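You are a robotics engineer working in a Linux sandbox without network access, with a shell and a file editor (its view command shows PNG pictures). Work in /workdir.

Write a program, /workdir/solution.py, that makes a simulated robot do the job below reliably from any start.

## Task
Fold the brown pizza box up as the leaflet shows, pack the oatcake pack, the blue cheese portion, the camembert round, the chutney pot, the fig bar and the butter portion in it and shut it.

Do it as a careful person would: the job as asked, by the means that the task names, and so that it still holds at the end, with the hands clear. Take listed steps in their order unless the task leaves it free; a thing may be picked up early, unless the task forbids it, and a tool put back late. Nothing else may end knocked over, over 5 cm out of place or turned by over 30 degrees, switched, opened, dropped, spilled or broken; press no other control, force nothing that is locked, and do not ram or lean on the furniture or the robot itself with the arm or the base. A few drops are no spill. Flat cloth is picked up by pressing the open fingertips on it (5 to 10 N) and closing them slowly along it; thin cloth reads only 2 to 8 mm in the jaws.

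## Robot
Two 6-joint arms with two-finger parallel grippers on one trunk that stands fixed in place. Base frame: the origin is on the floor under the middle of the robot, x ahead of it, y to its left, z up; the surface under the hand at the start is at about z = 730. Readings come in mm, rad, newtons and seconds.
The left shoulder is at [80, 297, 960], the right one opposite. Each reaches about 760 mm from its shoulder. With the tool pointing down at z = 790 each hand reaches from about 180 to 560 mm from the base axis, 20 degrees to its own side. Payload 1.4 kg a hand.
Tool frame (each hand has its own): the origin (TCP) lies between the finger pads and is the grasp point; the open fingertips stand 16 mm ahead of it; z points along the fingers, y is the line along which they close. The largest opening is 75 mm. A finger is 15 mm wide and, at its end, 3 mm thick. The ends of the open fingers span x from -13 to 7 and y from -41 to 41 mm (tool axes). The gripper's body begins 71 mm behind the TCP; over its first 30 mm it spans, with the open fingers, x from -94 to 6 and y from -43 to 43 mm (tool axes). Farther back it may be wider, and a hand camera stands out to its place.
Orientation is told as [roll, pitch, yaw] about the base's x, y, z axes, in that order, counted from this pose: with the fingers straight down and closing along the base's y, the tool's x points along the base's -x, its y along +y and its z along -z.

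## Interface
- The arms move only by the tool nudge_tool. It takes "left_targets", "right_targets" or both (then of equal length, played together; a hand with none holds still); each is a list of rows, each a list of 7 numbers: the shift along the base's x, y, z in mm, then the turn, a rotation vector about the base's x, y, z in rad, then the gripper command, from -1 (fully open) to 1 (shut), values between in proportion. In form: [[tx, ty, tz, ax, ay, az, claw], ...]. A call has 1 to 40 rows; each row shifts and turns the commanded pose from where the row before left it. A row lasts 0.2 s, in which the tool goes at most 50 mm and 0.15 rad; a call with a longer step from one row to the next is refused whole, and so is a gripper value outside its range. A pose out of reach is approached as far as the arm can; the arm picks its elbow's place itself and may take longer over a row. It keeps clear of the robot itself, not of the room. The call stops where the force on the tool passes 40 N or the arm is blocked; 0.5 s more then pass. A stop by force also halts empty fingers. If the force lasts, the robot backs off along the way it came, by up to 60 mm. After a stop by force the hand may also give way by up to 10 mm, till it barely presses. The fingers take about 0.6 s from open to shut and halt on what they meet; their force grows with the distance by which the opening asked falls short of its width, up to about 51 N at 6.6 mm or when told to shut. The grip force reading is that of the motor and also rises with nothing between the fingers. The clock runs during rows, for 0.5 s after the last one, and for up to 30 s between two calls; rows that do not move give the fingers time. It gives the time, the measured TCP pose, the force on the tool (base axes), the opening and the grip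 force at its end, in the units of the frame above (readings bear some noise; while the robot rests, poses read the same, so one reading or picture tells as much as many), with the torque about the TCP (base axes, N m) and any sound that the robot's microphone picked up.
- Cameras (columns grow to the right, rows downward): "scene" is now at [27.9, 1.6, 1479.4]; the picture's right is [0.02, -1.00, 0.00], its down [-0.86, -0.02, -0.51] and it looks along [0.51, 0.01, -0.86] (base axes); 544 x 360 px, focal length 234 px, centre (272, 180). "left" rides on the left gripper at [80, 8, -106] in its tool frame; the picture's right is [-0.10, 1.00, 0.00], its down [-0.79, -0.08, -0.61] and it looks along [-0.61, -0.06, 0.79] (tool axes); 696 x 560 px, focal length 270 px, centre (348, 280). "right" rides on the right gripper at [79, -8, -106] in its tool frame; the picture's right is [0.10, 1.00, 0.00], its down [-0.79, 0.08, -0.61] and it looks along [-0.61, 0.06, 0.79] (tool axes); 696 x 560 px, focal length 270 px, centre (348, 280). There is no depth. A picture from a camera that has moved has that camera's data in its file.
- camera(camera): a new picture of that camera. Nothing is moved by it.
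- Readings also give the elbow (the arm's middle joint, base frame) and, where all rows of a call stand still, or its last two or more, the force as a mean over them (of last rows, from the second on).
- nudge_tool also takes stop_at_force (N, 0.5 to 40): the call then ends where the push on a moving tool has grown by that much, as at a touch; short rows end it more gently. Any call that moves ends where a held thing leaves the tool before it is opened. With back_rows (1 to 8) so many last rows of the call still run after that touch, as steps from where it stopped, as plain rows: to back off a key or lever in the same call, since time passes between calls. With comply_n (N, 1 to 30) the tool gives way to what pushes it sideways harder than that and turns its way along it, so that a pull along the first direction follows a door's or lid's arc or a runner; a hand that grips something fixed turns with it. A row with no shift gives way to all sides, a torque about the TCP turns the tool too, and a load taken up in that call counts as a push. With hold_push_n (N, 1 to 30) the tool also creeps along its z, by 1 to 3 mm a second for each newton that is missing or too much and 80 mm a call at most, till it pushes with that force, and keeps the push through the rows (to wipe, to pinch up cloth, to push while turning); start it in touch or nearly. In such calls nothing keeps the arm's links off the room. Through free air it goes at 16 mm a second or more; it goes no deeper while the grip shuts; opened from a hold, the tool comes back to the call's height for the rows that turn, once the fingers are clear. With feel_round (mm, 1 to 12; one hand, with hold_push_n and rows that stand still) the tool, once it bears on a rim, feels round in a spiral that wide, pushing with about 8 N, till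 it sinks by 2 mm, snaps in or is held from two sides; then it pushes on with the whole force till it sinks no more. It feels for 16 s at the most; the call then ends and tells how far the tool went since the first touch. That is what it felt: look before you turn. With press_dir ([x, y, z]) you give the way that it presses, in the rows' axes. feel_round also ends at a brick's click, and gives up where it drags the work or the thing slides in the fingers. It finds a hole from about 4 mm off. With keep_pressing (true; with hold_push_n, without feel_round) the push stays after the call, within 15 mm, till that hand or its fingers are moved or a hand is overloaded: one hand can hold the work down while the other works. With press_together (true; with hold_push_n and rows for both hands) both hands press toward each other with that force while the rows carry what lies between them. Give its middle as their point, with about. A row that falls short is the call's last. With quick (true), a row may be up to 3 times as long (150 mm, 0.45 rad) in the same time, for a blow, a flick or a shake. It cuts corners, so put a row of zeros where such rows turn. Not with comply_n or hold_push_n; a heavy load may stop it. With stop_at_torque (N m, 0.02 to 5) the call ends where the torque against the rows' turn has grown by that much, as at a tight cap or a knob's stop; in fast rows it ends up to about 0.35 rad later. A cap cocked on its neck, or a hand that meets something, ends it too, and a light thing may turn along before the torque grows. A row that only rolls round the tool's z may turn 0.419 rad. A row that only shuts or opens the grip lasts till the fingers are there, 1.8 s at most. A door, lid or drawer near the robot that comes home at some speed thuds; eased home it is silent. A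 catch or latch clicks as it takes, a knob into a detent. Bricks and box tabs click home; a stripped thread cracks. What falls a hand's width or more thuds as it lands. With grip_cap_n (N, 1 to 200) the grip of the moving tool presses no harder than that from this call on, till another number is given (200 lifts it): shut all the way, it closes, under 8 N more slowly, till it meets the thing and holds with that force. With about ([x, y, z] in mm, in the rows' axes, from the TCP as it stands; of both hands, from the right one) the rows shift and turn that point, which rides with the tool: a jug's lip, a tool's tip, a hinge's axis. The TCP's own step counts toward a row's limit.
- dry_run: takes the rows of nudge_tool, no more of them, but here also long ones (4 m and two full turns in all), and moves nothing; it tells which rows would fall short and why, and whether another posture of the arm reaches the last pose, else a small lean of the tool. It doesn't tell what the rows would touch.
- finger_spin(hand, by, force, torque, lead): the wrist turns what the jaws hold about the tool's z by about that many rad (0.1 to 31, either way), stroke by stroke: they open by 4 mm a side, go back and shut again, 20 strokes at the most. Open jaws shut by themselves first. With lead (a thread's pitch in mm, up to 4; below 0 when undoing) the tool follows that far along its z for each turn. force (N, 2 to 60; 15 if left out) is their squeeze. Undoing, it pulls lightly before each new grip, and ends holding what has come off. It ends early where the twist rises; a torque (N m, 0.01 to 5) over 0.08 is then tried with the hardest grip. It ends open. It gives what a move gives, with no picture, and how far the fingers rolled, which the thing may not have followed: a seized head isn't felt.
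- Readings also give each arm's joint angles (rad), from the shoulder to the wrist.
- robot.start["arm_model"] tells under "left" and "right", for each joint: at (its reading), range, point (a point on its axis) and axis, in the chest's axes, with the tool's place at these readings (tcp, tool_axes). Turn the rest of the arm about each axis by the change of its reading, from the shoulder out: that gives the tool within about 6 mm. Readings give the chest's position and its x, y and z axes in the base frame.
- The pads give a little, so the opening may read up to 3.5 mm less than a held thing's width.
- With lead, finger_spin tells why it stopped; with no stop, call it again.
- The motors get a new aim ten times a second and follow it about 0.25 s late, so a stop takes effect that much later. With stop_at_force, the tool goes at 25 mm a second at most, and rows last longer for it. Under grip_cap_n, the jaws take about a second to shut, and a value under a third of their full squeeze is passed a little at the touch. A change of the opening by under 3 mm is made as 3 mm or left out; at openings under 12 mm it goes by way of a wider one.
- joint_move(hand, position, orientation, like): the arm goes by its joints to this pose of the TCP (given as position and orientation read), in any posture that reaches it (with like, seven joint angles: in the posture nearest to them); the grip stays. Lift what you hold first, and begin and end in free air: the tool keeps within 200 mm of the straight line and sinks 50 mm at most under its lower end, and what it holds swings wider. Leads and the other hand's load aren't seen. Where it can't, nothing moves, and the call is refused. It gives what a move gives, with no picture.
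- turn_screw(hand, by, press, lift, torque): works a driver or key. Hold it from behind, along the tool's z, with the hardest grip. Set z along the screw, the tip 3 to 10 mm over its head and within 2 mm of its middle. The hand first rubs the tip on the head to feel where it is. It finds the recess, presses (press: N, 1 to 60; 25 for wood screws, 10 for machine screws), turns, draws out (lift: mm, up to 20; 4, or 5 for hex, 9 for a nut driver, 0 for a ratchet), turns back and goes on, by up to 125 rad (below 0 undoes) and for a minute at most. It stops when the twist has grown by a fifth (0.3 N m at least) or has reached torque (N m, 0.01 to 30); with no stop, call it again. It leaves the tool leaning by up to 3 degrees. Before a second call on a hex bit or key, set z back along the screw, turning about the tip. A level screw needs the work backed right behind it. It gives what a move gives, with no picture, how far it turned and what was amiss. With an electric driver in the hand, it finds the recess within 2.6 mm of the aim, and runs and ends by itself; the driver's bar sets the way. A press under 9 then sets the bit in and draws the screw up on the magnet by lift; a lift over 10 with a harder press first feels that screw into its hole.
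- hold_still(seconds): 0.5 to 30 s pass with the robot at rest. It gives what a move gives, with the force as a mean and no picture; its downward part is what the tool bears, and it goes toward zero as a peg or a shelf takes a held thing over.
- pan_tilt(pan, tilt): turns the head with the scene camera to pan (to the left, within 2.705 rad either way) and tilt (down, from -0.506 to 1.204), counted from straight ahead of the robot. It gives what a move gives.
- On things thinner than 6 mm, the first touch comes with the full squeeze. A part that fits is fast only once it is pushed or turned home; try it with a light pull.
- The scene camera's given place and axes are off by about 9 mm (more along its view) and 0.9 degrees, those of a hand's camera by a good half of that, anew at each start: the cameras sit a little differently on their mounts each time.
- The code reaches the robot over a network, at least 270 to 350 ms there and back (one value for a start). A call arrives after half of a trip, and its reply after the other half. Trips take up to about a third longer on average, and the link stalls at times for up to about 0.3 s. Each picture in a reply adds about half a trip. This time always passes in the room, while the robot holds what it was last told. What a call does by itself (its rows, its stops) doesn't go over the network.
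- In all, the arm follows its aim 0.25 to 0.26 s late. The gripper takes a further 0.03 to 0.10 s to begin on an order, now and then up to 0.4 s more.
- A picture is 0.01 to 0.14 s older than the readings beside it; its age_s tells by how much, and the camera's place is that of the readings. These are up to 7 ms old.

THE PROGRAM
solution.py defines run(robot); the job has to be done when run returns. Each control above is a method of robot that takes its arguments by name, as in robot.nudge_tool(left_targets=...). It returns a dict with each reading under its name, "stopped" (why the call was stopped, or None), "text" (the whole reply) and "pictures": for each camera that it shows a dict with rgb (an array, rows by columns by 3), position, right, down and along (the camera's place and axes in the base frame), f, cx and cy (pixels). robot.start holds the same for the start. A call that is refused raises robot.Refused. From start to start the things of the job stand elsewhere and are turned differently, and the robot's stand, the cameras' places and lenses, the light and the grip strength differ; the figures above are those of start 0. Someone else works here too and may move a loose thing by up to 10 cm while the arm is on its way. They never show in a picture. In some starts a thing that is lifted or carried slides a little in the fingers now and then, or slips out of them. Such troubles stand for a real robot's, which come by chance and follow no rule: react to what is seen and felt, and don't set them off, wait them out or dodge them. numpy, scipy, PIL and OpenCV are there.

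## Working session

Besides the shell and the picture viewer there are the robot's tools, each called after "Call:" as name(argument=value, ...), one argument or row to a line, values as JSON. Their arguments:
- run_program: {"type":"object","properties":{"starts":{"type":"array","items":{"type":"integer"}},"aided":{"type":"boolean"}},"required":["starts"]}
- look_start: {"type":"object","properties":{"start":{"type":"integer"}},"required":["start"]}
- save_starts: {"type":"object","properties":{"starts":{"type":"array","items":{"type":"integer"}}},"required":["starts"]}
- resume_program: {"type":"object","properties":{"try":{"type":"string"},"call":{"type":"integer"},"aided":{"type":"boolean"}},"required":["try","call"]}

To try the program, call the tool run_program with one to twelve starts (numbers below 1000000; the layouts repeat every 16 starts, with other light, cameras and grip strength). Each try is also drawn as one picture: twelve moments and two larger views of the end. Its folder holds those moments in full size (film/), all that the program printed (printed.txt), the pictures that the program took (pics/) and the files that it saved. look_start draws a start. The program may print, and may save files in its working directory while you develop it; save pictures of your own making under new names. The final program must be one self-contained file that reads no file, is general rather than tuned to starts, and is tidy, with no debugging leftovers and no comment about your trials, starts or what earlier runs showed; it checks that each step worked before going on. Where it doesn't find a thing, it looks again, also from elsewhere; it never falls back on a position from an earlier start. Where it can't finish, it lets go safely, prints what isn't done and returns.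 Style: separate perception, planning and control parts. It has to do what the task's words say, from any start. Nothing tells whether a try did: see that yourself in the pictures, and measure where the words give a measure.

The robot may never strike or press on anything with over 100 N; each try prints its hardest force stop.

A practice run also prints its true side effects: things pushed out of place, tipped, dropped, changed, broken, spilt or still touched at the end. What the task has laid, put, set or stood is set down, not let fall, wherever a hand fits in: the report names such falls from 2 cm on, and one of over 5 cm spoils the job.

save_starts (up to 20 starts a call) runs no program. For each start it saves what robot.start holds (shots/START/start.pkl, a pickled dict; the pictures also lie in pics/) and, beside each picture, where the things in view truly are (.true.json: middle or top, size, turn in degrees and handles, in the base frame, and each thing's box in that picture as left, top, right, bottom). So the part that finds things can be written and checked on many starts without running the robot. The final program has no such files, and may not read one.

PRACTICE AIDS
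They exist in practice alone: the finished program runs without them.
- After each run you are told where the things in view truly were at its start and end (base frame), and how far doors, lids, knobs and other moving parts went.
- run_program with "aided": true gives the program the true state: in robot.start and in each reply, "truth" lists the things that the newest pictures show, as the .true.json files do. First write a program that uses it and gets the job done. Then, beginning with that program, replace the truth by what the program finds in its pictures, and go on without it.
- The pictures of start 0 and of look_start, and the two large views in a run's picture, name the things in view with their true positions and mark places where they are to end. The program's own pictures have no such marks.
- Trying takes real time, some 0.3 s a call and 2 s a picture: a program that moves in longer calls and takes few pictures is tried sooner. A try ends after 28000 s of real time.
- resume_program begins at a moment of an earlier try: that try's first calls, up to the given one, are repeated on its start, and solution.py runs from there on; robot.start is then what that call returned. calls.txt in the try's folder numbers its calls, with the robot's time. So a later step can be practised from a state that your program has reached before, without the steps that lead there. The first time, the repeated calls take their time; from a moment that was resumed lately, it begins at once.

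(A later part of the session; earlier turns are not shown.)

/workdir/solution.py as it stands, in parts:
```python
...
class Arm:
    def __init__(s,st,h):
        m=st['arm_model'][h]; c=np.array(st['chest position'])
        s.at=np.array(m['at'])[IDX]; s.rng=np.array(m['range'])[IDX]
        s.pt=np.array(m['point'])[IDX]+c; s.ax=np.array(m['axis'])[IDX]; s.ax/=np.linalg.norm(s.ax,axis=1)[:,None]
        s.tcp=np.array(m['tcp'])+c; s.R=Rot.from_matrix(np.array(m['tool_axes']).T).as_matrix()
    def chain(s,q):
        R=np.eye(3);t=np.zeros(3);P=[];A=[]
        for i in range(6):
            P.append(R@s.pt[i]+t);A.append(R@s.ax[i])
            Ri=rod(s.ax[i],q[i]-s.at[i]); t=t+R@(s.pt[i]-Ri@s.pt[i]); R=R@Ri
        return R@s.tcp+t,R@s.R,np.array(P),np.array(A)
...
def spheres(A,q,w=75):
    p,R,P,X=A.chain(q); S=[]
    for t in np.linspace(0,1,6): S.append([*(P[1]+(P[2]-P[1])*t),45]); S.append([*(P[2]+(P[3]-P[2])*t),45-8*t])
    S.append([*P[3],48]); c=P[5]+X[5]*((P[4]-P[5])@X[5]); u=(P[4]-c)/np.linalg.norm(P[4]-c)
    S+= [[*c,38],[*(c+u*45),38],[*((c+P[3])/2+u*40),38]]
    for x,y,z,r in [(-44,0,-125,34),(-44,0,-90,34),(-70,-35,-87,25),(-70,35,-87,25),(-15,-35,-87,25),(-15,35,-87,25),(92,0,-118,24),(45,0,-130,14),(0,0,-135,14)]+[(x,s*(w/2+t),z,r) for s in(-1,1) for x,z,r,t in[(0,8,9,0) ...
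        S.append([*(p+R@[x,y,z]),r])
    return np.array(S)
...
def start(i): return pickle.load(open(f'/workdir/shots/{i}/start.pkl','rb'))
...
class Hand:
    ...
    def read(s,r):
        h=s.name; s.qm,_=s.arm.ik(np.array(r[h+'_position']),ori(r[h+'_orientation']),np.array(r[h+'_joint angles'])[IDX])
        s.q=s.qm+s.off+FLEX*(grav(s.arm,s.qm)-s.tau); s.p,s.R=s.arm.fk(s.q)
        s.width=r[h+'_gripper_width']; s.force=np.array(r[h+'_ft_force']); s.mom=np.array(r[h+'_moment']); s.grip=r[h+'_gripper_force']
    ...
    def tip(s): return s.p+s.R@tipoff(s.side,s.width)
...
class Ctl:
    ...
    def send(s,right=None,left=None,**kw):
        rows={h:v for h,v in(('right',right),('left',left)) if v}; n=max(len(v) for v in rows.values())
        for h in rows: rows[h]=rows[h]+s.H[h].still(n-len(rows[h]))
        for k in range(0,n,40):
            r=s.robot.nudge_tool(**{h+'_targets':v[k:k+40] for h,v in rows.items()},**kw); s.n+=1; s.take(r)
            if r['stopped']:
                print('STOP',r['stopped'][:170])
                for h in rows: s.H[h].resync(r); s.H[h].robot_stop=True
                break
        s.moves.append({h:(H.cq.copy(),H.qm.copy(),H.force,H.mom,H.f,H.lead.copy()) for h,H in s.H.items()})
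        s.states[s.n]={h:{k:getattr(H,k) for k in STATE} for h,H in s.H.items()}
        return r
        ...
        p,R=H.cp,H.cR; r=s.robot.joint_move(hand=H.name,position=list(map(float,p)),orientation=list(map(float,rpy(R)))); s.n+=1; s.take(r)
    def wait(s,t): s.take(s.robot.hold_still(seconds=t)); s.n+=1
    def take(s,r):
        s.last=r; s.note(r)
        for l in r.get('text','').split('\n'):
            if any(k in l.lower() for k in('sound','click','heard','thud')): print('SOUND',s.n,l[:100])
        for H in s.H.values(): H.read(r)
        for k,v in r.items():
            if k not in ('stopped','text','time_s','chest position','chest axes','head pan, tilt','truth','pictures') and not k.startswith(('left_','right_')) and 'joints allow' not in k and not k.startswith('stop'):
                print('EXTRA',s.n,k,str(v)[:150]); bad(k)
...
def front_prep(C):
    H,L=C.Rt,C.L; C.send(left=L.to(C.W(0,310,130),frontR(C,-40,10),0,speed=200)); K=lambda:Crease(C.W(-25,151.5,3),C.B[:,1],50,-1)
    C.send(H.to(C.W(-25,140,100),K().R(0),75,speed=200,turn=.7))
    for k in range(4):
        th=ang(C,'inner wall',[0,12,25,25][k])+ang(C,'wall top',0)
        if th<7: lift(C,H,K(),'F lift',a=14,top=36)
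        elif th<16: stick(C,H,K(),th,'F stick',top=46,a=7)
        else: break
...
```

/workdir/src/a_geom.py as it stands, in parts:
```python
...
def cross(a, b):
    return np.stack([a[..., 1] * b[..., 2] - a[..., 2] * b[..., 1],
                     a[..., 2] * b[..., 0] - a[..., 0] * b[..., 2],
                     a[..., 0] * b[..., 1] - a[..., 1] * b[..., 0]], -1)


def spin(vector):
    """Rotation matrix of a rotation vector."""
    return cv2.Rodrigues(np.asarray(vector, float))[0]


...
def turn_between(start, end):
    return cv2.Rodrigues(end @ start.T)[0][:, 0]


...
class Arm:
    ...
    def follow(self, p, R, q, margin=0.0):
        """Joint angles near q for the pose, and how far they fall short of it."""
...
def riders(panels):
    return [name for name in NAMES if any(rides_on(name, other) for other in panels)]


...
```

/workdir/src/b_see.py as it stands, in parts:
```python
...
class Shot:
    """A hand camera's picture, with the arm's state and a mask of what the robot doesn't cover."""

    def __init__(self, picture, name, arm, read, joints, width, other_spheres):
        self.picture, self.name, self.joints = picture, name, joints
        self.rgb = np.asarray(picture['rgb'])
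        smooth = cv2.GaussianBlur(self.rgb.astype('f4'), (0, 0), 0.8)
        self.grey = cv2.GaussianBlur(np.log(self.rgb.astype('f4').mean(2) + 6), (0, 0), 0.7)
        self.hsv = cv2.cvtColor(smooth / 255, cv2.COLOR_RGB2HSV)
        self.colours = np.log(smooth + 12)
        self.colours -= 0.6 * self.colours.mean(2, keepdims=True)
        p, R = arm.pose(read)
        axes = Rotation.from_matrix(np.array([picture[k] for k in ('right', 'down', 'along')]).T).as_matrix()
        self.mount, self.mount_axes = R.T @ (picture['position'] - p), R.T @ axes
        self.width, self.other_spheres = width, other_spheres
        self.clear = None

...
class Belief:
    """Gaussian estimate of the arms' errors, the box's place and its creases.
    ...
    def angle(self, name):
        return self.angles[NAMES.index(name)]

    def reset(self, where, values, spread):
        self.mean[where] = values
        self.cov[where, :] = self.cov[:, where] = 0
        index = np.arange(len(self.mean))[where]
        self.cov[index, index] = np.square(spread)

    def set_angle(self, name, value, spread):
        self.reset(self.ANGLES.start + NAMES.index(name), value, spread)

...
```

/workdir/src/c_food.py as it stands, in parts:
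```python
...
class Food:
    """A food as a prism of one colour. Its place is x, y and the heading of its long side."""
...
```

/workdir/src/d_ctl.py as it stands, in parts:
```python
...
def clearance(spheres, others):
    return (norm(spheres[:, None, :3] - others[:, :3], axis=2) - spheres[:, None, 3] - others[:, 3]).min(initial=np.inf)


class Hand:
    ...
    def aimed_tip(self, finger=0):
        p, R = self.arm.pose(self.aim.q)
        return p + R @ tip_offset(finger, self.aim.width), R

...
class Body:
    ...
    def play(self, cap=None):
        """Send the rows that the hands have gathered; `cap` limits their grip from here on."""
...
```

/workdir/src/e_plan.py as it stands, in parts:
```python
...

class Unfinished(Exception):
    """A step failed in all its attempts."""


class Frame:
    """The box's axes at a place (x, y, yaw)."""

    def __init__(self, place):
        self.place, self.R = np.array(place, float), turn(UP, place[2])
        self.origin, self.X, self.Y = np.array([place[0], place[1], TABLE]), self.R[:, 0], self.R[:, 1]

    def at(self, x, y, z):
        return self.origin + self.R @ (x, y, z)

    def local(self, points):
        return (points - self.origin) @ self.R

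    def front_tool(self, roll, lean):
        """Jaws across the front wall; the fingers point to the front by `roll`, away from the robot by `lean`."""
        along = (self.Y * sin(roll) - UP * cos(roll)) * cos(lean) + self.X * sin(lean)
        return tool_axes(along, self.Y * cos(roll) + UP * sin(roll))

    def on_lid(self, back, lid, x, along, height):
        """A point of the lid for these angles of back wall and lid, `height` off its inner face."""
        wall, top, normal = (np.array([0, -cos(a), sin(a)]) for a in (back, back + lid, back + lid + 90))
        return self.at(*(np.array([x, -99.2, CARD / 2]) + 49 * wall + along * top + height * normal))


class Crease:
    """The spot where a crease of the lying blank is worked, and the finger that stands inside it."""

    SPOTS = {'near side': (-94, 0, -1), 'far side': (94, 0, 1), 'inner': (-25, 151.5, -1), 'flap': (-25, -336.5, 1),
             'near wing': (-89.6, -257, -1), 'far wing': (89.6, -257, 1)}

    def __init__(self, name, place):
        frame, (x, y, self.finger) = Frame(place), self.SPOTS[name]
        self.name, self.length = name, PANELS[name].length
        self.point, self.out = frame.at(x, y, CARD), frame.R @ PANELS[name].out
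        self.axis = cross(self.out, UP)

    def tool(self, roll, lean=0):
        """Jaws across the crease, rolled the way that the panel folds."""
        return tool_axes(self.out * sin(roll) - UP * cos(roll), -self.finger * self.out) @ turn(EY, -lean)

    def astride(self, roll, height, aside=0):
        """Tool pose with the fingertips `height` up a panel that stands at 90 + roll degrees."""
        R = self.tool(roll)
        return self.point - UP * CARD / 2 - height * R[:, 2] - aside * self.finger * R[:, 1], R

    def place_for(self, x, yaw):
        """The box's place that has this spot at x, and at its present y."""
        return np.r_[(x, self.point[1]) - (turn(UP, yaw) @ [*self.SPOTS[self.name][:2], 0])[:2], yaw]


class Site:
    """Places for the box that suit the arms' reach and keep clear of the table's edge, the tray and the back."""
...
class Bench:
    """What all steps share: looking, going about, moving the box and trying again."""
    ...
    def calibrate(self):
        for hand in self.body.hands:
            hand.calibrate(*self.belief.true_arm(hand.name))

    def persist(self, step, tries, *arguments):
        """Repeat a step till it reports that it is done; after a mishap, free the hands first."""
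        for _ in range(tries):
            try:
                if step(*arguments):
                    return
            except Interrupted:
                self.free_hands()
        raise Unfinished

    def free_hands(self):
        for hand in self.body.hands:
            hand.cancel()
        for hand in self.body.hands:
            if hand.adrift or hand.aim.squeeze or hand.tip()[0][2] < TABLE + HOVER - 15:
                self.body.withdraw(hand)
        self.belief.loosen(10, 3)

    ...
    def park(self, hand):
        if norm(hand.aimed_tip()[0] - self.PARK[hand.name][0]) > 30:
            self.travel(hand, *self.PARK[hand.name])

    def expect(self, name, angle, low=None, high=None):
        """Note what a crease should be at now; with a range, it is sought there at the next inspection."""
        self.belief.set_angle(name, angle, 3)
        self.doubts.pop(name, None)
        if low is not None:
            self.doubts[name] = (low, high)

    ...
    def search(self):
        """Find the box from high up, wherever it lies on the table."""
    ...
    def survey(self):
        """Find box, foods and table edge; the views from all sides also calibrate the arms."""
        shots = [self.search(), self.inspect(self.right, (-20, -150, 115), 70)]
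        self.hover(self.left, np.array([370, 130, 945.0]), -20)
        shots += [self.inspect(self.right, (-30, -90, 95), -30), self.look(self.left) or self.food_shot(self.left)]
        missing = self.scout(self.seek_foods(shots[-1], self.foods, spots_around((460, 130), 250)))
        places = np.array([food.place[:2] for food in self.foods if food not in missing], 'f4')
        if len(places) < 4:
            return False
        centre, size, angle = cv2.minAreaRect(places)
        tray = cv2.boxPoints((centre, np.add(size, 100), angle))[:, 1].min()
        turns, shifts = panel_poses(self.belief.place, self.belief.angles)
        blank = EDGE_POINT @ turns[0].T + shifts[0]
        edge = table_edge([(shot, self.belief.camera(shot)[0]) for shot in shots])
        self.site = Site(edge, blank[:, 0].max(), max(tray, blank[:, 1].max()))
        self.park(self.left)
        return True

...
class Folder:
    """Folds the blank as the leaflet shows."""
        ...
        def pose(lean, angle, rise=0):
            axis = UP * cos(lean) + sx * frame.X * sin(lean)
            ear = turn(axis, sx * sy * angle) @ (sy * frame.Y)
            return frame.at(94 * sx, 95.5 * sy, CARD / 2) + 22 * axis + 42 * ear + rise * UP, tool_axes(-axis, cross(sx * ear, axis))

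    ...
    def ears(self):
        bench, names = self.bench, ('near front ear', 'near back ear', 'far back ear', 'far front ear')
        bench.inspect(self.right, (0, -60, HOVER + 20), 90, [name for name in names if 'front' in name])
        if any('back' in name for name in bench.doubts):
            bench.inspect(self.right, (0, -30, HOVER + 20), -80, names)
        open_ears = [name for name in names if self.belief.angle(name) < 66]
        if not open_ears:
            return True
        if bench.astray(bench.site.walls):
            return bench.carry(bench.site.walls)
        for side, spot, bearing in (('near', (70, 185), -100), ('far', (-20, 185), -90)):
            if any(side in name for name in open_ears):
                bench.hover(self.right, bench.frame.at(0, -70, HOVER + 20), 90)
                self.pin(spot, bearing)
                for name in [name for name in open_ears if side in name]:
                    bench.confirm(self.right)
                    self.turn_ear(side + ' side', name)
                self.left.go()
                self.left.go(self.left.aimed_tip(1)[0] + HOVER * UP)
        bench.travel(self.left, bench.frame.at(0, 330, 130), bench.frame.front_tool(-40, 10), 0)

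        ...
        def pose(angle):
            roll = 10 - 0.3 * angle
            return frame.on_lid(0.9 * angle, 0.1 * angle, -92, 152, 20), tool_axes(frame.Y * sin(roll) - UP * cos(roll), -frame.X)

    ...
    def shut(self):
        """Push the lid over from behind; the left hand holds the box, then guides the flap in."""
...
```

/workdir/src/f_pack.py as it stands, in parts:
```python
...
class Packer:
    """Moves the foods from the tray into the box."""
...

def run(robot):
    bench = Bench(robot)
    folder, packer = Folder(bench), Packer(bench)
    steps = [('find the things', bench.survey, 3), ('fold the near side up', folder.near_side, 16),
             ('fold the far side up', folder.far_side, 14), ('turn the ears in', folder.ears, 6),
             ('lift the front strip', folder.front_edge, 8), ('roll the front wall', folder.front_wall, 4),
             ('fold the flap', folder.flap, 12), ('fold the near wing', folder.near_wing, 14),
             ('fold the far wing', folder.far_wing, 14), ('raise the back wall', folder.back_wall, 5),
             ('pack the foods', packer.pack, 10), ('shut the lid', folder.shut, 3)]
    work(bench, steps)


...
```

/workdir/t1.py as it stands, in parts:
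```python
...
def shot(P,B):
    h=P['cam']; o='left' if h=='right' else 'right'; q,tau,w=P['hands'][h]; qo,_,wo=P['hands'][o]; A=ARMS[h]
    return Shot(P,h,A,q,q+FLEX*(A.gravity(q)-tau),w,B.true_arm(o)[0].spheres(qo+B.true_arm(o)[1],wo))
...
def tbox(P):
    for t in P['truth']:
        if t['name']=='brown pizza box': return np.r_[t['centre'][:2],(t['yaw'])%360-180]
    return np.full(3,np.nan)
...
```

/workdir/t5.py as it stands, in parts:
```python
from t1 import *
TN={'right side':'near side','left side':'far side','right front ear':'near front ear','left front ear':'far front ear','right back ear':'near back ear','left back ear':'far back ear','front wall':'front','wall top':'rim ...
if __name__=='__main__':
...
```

```bash
cd /workdir; cat > dev.py <<'E'


# ------------------------------------------------------------------ development harness (not part of the program)
import os, pickle, time, functools, traceback
TN={'right side':'near side','left side':'far side','right front ear':'near front ear','left front ear':'far front ear','right back ear':'near back ear','left back ear':'far back ear','front wall':'front','wall top':'rim','inner wall':'inner','back wall':'back','lid':'lid','lid flap':'flap','right lid wing':'near wing','left lid wing':'far wing'}
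SH={n:''.join(w[0] for w in n.split()).upper() if ' ' in n else n for n in NAMES}
ints=lambda v:' '.join(f'{x:.0f}' for x in v)
class Dev:
    def __init__(s,robot):
        s.robot=robot; s.start=robot.start; s.Refused=robot.Refused; s.n=0; s.t=0; s.A={n:0. for n in NAMES}; s.shown=dict(s.A); s.box=None; s.tilt=0; s.T={}; s.f=open('log.txt','w'); s.shots=[]; s.points={}; s.bench=None; s.note(robot.start); s.fits=[]
    def log(s,*a): print(*a,file=s.f,flush=True)
    def note(s,r):
        s.t=r.get('time_s',s.t)
        for t in r.get('truth') or []:
            n=t['name'].replace('brown pizza box ',''); s.T[t['name']]=t
            if n in TN: s.A[TN[n]]=t['now']
            if t['name']=='brown pizza box': s.box=np.r_[t['centre'][:2],t['yaw']%360-180]; s.tilt=t['tilt']
    def truth(s):
        if s.box is None: return ''
        ch=[n for n in NAMES if abs(s.A[n]-s.shown[n])>1.9]; s.shown.update({n:s.A[n] for n in ch})
        return '| '+' '.join(f'{SH[n]}={s.A[n]:.0f}' for n in ch)+f' [{ints(s.box)}{" t%d"%s.tilt if s.tilt else ""}]'
    def __getattr__(s,k):
        def call(**kw):
            s.n+=1
            try: r=getattr(s.robot,k)(**kw)
            except s.Refused as e: s.log('  REFUSED',k,e); raise
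            s.note(r); s.last=(k,kw)
            if r.get('stopped'): s.log('  STOP',s.n,r['stopped'][:130])
            for key,v in r.items():
                if key not in('stopped','text','time_s','chest position','chest axes','head pan, tilt','truth','pictures') and not key.startswith(('left_','right_')) and 'joints allow' not in key and not key.startswith('stop'): s.log('  EXTRA',s.n,key,str(v)[:110])
            return r
        return call
def felt(h):
    p,R,P,A=h.arm.chain(h.q); J=cross(A,h.tip(h.aim.finger)[0]-P)/1000; w=1/(FRICTION*STIFFNESS)
    return np.linalg.lstsq(J*w[:,None],STIFFNESS*(h.aim.plain+h.aim.lead*.5-h.read_joints)*w,rcond=None)[0]
def wrap(cls,name,before=None,after=None):
    f=getattr(cls,name)
    @functools.wraps(f)
    def g(self,*a,**k):
        if before: before(self,*a,**k)
        try: r=f(self,*a,**k)
        except Interrupted as e:
            if not hasattr(e,'said'): e.said=1; D.log('  INTERRUPTED',name,str(e)[:60],[f'{t.name}:{t.lineno}' for t in traceback.extract_tb(e.__traceback__) if t.name!='g'][-4:])
            raise
        if after: after(self,r,*a,**k)
        return r
    setattr(cls,name,g)
def on_take(b,r,reply):
    k,kw=D.last; F=D.bench.frame; out=[]
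    for h in b.hands:
        if h.name+'_targets' in kw or k=='hold_still' and h.aim.squeeze:
            (t,R),(g,Rg)=h.tip(h.aim.finger),h.aimed_tip(h.aim.finger)
            out.append(f"{h.name[0].upper()}({ints(F.local(t))}) e({ints((t-g)@F.R)}) r({ints(deg(turn_between(Rg,R))@F.R)}) f({ints(felt(h)@F.R)}) w{h.width:.0f} g{h.grip:.0f}")
    D.log(f'  {D.n} {D.t:.0f}s',*out,D.truth())
def on_shoot(b,shot,hand):
    B=D.bench.belief; d={k:v for k,v in shot.__dict__.items() if k in('name','joints','mount','mount_axes','width','other_spheres')}
    d.update(n=D.n,pic={k:v for k,v in shot.picture.items() if k!='rgb'},mean=B.mean.copy(),cov=B.cov.astype('f4'),doubts=dict(D.bench.doubts),box=D.box,A=dict(D.A),read=hand.read_joints,foods={f.name:D.T.get(f.name) for f in D.bench.foods}); D.shots.append(d)
def on_accept(B,ok,score,mean,cov,found):
    e='' if D.box is None else f'err({ints(mean[B.PLACE]-D.box)}) '+' '.join(f'{SH[n]}{a-D.A[n]:+.0f}' for n,a in zip(NAMES,mean[B.ANGLES]) if abs(a-D.A[n])>3.5 and n not in riders(D.bench.doubts))
    D.shots[-1].update(after=mean.copy(),ok=ok,score=score,found=found)
    D.log(f'  {D.n} look{len(D.shots)-1} {D.shots[-1]["name"][0]} {"ok" if ok else "REJECT"} {found:.2f}/{score:.0f} ({ints(mean[B.PLACE])})',e,D.truth())
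def on_seek(f,r,shot,camera,spots):
    t=D.T.get(f.name); e='' if t is None or r[0] is None else ints(np.r_[r[0][:2]-t['centre'][:2],0 if f.round else (r[0][2]-t['yaw'])%180-90])
    D.log(f'    {f.name[:7]} {r[1]:.2f} at({"" if r[0] is None else ints(r[0])}) err({e})')
def snapshot():
    b=D.bench; keep=lambda o,skip:{k:v for k,v in o.__dict__.items() if k not in skip}
    return pickle.dumps(dict(belief=(b.belief.mean,b.belief.cov),hands=[keep(h,('arm','nominal')) for h in b.body.hands],foods=[(f.place,f.floor) for f in b.foods],site=b.site and b.site.__dict__,bench=keep(b,('body','left','right','belief','foods','site')),
        folder=keep(D.folder,('bench','body','belief','left','right')),packed=[f.name for f in D.packer.packed],dev=(D.A,D.box,D.T)))
def restore(S):
    b=D.bench; S=pickle.loads(S); b.belief.mean,b.belief.cov=S['belief']; b.__dict__.update(S['bench']); D.folder.__dict__.update(S['folder']); D.A,D.box,D.T=S['dev']
    for h,d in zip(b.body.hands,S['hands']): h.__dict__.update(d)
    b.calibrate()
    for f,(p,z) in zip(b.foods,S['foods']): f.place,f.floor=p,z
    D.packer.packed=[f for f in b.foods if f.name in S['packed']]
    if S['site']: b.site=Site(*S['site']['args']); b.site.args=S['site']['args']
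def dev_run(robot,only=None,resume=None,patch=None):
    global D
    D=Dev(robot); bench=D.bench=Bench(D); folder=D.folder=Folder(bench); packer=D.packer=Packer(bench); steps=job(bench,folder,packer)
    wrap(Body,'take',after=on_take); wrap(Body,'shoot',after=on_shoot); wrap(Belief,'accept',after=on_accept); wrap(Food,'seek',after=on_seek)
    wrap(Site,'__init__',after=lambda s,r,*a:(setattr(s,'args',a),D.log(' site',ints(a))))
    fmt=lambda a:getattr(a,'name',None) or (f'{a.food.name[:7]} {a.hand.name} L{a.lengthwise:d} p{a.pitch}' if isinstance(a,Grasp) else f'({ints(a)})' if isinstance(a,(np.ndarray,tuple)) else f'{a:.0f}' if isinstance(a,float) else str(a) if isinstance(a,(str,int)) else '')
    for cls,names in((Folder,'lift roll_up bend_over pin turn_ear sweep seat_tabs hold_front'),(Bench,'drag carry grip_near_side search free_hands'),(Packer,'take stow take_stock'),(Body,'withdraw regain')):
        for n in names.split(): wrap(cls,n,before=lambda s,*a,n=n,**k:D.log(' >',n,*map(fmt,a if n!='sweep' else ())))
    wrap(Folder,'measure',after=lambda s,r,n:D.log(f' = {n} {r:.0f} (true {D.A[n]:.0f}) over {s.overfold.get(n,0):.0f}'))
    if patch: patch(D)
    def staged(name,step):
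        def g(self=None):
            if not any(h.rows for h in bench.body.hands): D.points[D.n]=(name,snapshot())
            D.log(f'# {name} n={D.n} t={D.t:.0f} cpu={time.process_time():.0f}')
            try: return step()
            except Interrupted as e:
                if not hasattr(e,'said'): D.log('  INTERRUPTED',str(e)[:60],[f'{t.name}:{t.lineno}' for t in traceback.extract_tb(e.__traceback__) if t.name!='g'][-4:])
                raise
        return g
    if resume:
        D.n=resume[1]; D.points={k:v for k,v in pickle.load(open(f'/workdir/runs/{resume[0]}/points.pkl','rb')).items() if k<=D.n}; name,S=D.points[D.n]; restore(S)
        steps=steps[[s[0] for s in steps].index(name):]
    if only: steps=[s for s in steps if any(w in s[0] for w in only)]
    try: work(bench,[(n,staged(n,f),k) for n,f,k in steps])
    except Exception: D.log(traceback.format_exc()); print(traceback.format_exc()[-400:])
    finally:
        D.log(f'# END n={D.n} t={D.t:.0f}',' '.join(f'{SH[n]}={a:.0f}' for n,a in D.A.items())); pickle.dump(D.shots,open('shots.pkl','wb')); pickle.dump(D.points,open('points.pkl','wb'))
def this_start():
    import re; m=re.search(r'start(\d+)',os.getcwd()); return int(m.group(1)) if m else 0
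E
python3 - <<'E'
s=open('/workdir/src/f_pack.py').read()
old=s[s.index("def run(robot):"):]
new='''def job(bench, folder, packer):
    """The steps in their order: what each one does, its method, and how often it may be tried."""
    return [('find the things', bench.survey, 3), ('fold the near side up', folder.near_side, 16),
            ('fold the far side up', folder.far_side, 14), ('turn the ears in', folder.ears, 6),
            ('lift the front strip', folder.front_edge, 8), ('roll the front wall', folder.front_wall, 4),
            ('fold the flap', folder.flap, 12), ('fold the near wing', folder.near_wing, 14),
            ('fold the far wing', folder.far_wing, 14), ('raise the back wall', folder.back_wall, 5),
            ('pack the foods', packer.pack, 10), ('shut the lid', folder.shut, 3)]


def work(bench, steps):
    for index, (_, step, tries) in enumerate(steps):
        if not bench.persist(step, tries):
            print('Not done:', '; '.join(name for name, *_ in steps[index:]))
            break
    else:
        print('The box is folded, packed and shut.')
    bench.persist(bench.stand_clear, 3)


def run(robot):
    bench = Bench(robot)
    work(bench, job(bench, Folder(bench), Packer(bench)))
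'''
open('/workdir/src/f_pack.py','w').write(s.replace(old,new))
s=open('/workdir/src/e_plan.py').read()
s=s.replace('''class Unfinished(Exception):
    """A step failed in all its attempts."""


''','').replace('''    def persist(self, step, tries, *arguments):''','''    def persist(self, step, tries):''').replace('''                if step(*arguments):
                    return
''','''                if step():
                    return True
''').replace("        raise Unfinished\n","        return False\n").replace('''    def expect(self''','''    def stand_clear(self):
        self.body.play()
        self.free_hands()
        for hand in self.body.hands:
            self.park(hand)
            self.body.play()
        return True

    def expect(self''')
open('/workdir/src/e_plan.py','w').write(s)
E
cat > fake2.py <<'E'
"""kinematic stand-in: happy path of the plan, flags unreachable poses, near collisions"""
import sys,os,pickle,numpy as np
sys.path.insert(0,'/workdir'); from lay import truth
G={}; exec(compile(open('/workdir/solution.py').read(),'solution.py','exec'),G); globals().update({k:v for k,v in G.items() if not k.startswith('__')})
EDGE={i:342 for i in(0,2,4,6,7,12,14,15,8)}
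class Fake:
    class Refused(Exception): pass
    def __init__(s,i):
        s.start=pickle.load(open(f'/workdir/shots/{i}/start.pkl','rb')); s.r={k:v for k,v in s.start.items() if k!='pictures'}; s.A={h:Arm(s.start,h) for h in('left','right')}
        s.p={h:np.array(s.r[h+'_position']) for h in s.A}; s.R={h:Rotation.from_euler('xyz',s.r[h+'_orientation']).as_matrix()@DOWN_POSE for h in s.A}; s.q={h:np.array(s.r[h+'_joint angles'])[JOINTS] for h in s.A}; s.t=0; s.said=set()
    def flag(s,k,*a):
        if (k,G['D'].n) not in s.said: s.said.add((k,G['D'].n)); G['D'].log('  !!',k,G['D'].n,*a)
    def nudge_tool(s,left_targets=None,right_targets=None,**kw):
        R={h:r for h,r in(('left',left_targets),('right',right_targets)) if r}; n=len(next(iter(R.values()))); assert 1<=n<=40 and all(len(r)==n for r in R.values()); H={h.name:h for h in G['D'].bench.body.hands}
        for k in range(n):
            for h,rows in R.items():
                r=rows[k]; assert norm(r[:3])<=50 and norm(r[3:6])<=.15 and abs(r[6])<=1
                s.p[h]=s.p[h]+r[:3]; s.R[h]=spin(r[3:6])@s.R[h]; s.q[h],e=s.A[h].follow(s.p[h],s.R[h],s.q[h]); s.r[h+'_gripper_width']=(1-r[6])*37.5
                if e>4: s.flag('SHORT',h,round(e))
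                S=s.A[h].spheres(s.q[h],40)[12:]; g=(np.hypot(np.maximum(S[:,0]-135,0),np.maximum(abs(S[:,2]-845)-45,0))-S[:,3]).min()
                if g<12: s.flag('PLATE',h,round(g))
            g=clearance(*[s.A[h].spheres(s.q[h],s.r[h+'_gripper_width']) for h in s.A])
            if g<5: s.flag('ARMGAP',round(g))
        for h in R:
            p,Rr=s.A[h].pose(H[h].aim.plain-H[h].aim.torque/STIFFNESS)
            s.r[h+'_position']=list(p); s.r[h+'_orientation']=list(Rotation.from_matrix(Rr@DOWN_POSE).as_euler('xyz')); s.r[h+'_joint angles']=list(np.insert(s.q[h],2,0))
            if H[h].aim.squeeze: s.r[h+'_gripper_width']=H[h].aim.width
        s.t+=n*.2+.85; s.r['time_s']=s.t
        return dict(s.r,stopped=None,**({'heard':'click, click'} if kw.get('grip_cap_n')==5 else {}))
    def hold_still(s,seconds): s.t+=seconds+.3; s.r['time_s']=s.t; return dict(s.r,stopped=None)
    def joint_move(s,**k): return s.hold_still(1)
    def camera(s,camera): s.t+=.5; return dict(pictures=s.start['pictures'])
i=int(sys.argv[1]); T=truth(i); b=T['brown pizza box']
def find(B,*a):
    if not G['D'].bench.located: B.reset(B.PLACE,[*b['centre'][:2],b['yaw']%360-180],(2,2,1))
    return True
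def track(B,shot,unknown=None,doubtful=()):
    if unknown and 'inner' in unknown: B.set_angle('inner',B.angle('inner'),1)
    if unknown and 'lid' in unknown: B.set_angle('lid',max(B.angle('lid'),81),1)
    return True
def seek(f,shot,camera,spots):
    p=f.place if f in G['D'].packer.packed else np.r_[T[f.name]['centre'][:2],T[f.name]['yaw']+90]
    return p,float(norm(spots-p[:2],axis=1).min()<8)
Belief.find,Belief.track,Food.seek=find,track,seek; Shot.mask_robot=lambda *a:0; G['table_edge']=lambda v:EDGE.get(i,242)
os.makedirs(f'/tmp/fake/start{i}',exist_ok=True); os.chdir(f'/tmp/fake/start{i}'); G['run'](Fake(i))
E
cat > mk.sh <<'E'
#!/bin/bash
# mk.sh 'args of dev_run'   |  mk.sh final
cd /workdir
if [ "$1" == final ]; then cat src/*.py > solution.py; else (cat src/*.py dev.py; printf "def run(robot): dev_run(robot,$1)\n") > solution.py; fi
E
cat > fk.sh <<'E'
#!/bin/bash
cd /workdir; echo "$@" | tr ' ' '\n' | xargs -P2 -I{} sh -c 'OMP_NUM_THREADS=1 python3 fake2.py {} >/tmp/fk{}.out 2>&1'
for i in "$@"; do echo "== $i $(tail -c 200 /tmp/fk$i.out | tr '\n' ' ') $(tail -1 /tmp/fake/start$i/log.txt | cut -c1-24)"; awk '/^#/{s=$0} /^ >/{o=$0} /!!|INTERR/{k=s o $1 $2; sub(/ n=.*cpu=[0-9]*/,"",k); if(!(k in seen)){seen[k]=1; t=s; sub(/ n=.*/,"",t); print t,o,$0}}' /tmp/fake/start$i/log.txt | cut -c1-190 | head -${N:-8}; done
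E
chmod +x mk.sh fk.sh; ./mk.sh ""; time ./fk.sh 3 6
```

```text
== 3 The box is folded, packed and shut.  # END n=277 t=749 base=0
# raise the back wall  > hold_front   !! ARMGAP 196 2
== 6 Not done: shut the lid  # END n=283 t=758 base=0
# shut the lid  > hold_front   INTERRUPTED out of reach ['shut:1608', 'travel:1067', 'travel:835']
real	0m14.699s
user	0m24.706s
sys	0m0.226s
```

```bash
cd /workdir && wc -l src/*.py dev.py fake2.py mk.sh fk.sh
```

```text
   217 src/a_geom.py
   354 src/b_see.py
   102 src/c_food.py
   272 src/d_ctl.py
   709 src/e_plan.py
   186 src/f_pack.py
   104 dev.py
    45 fake2.py
     4 mk.sh
     3 fk.sh
  1996 total
```

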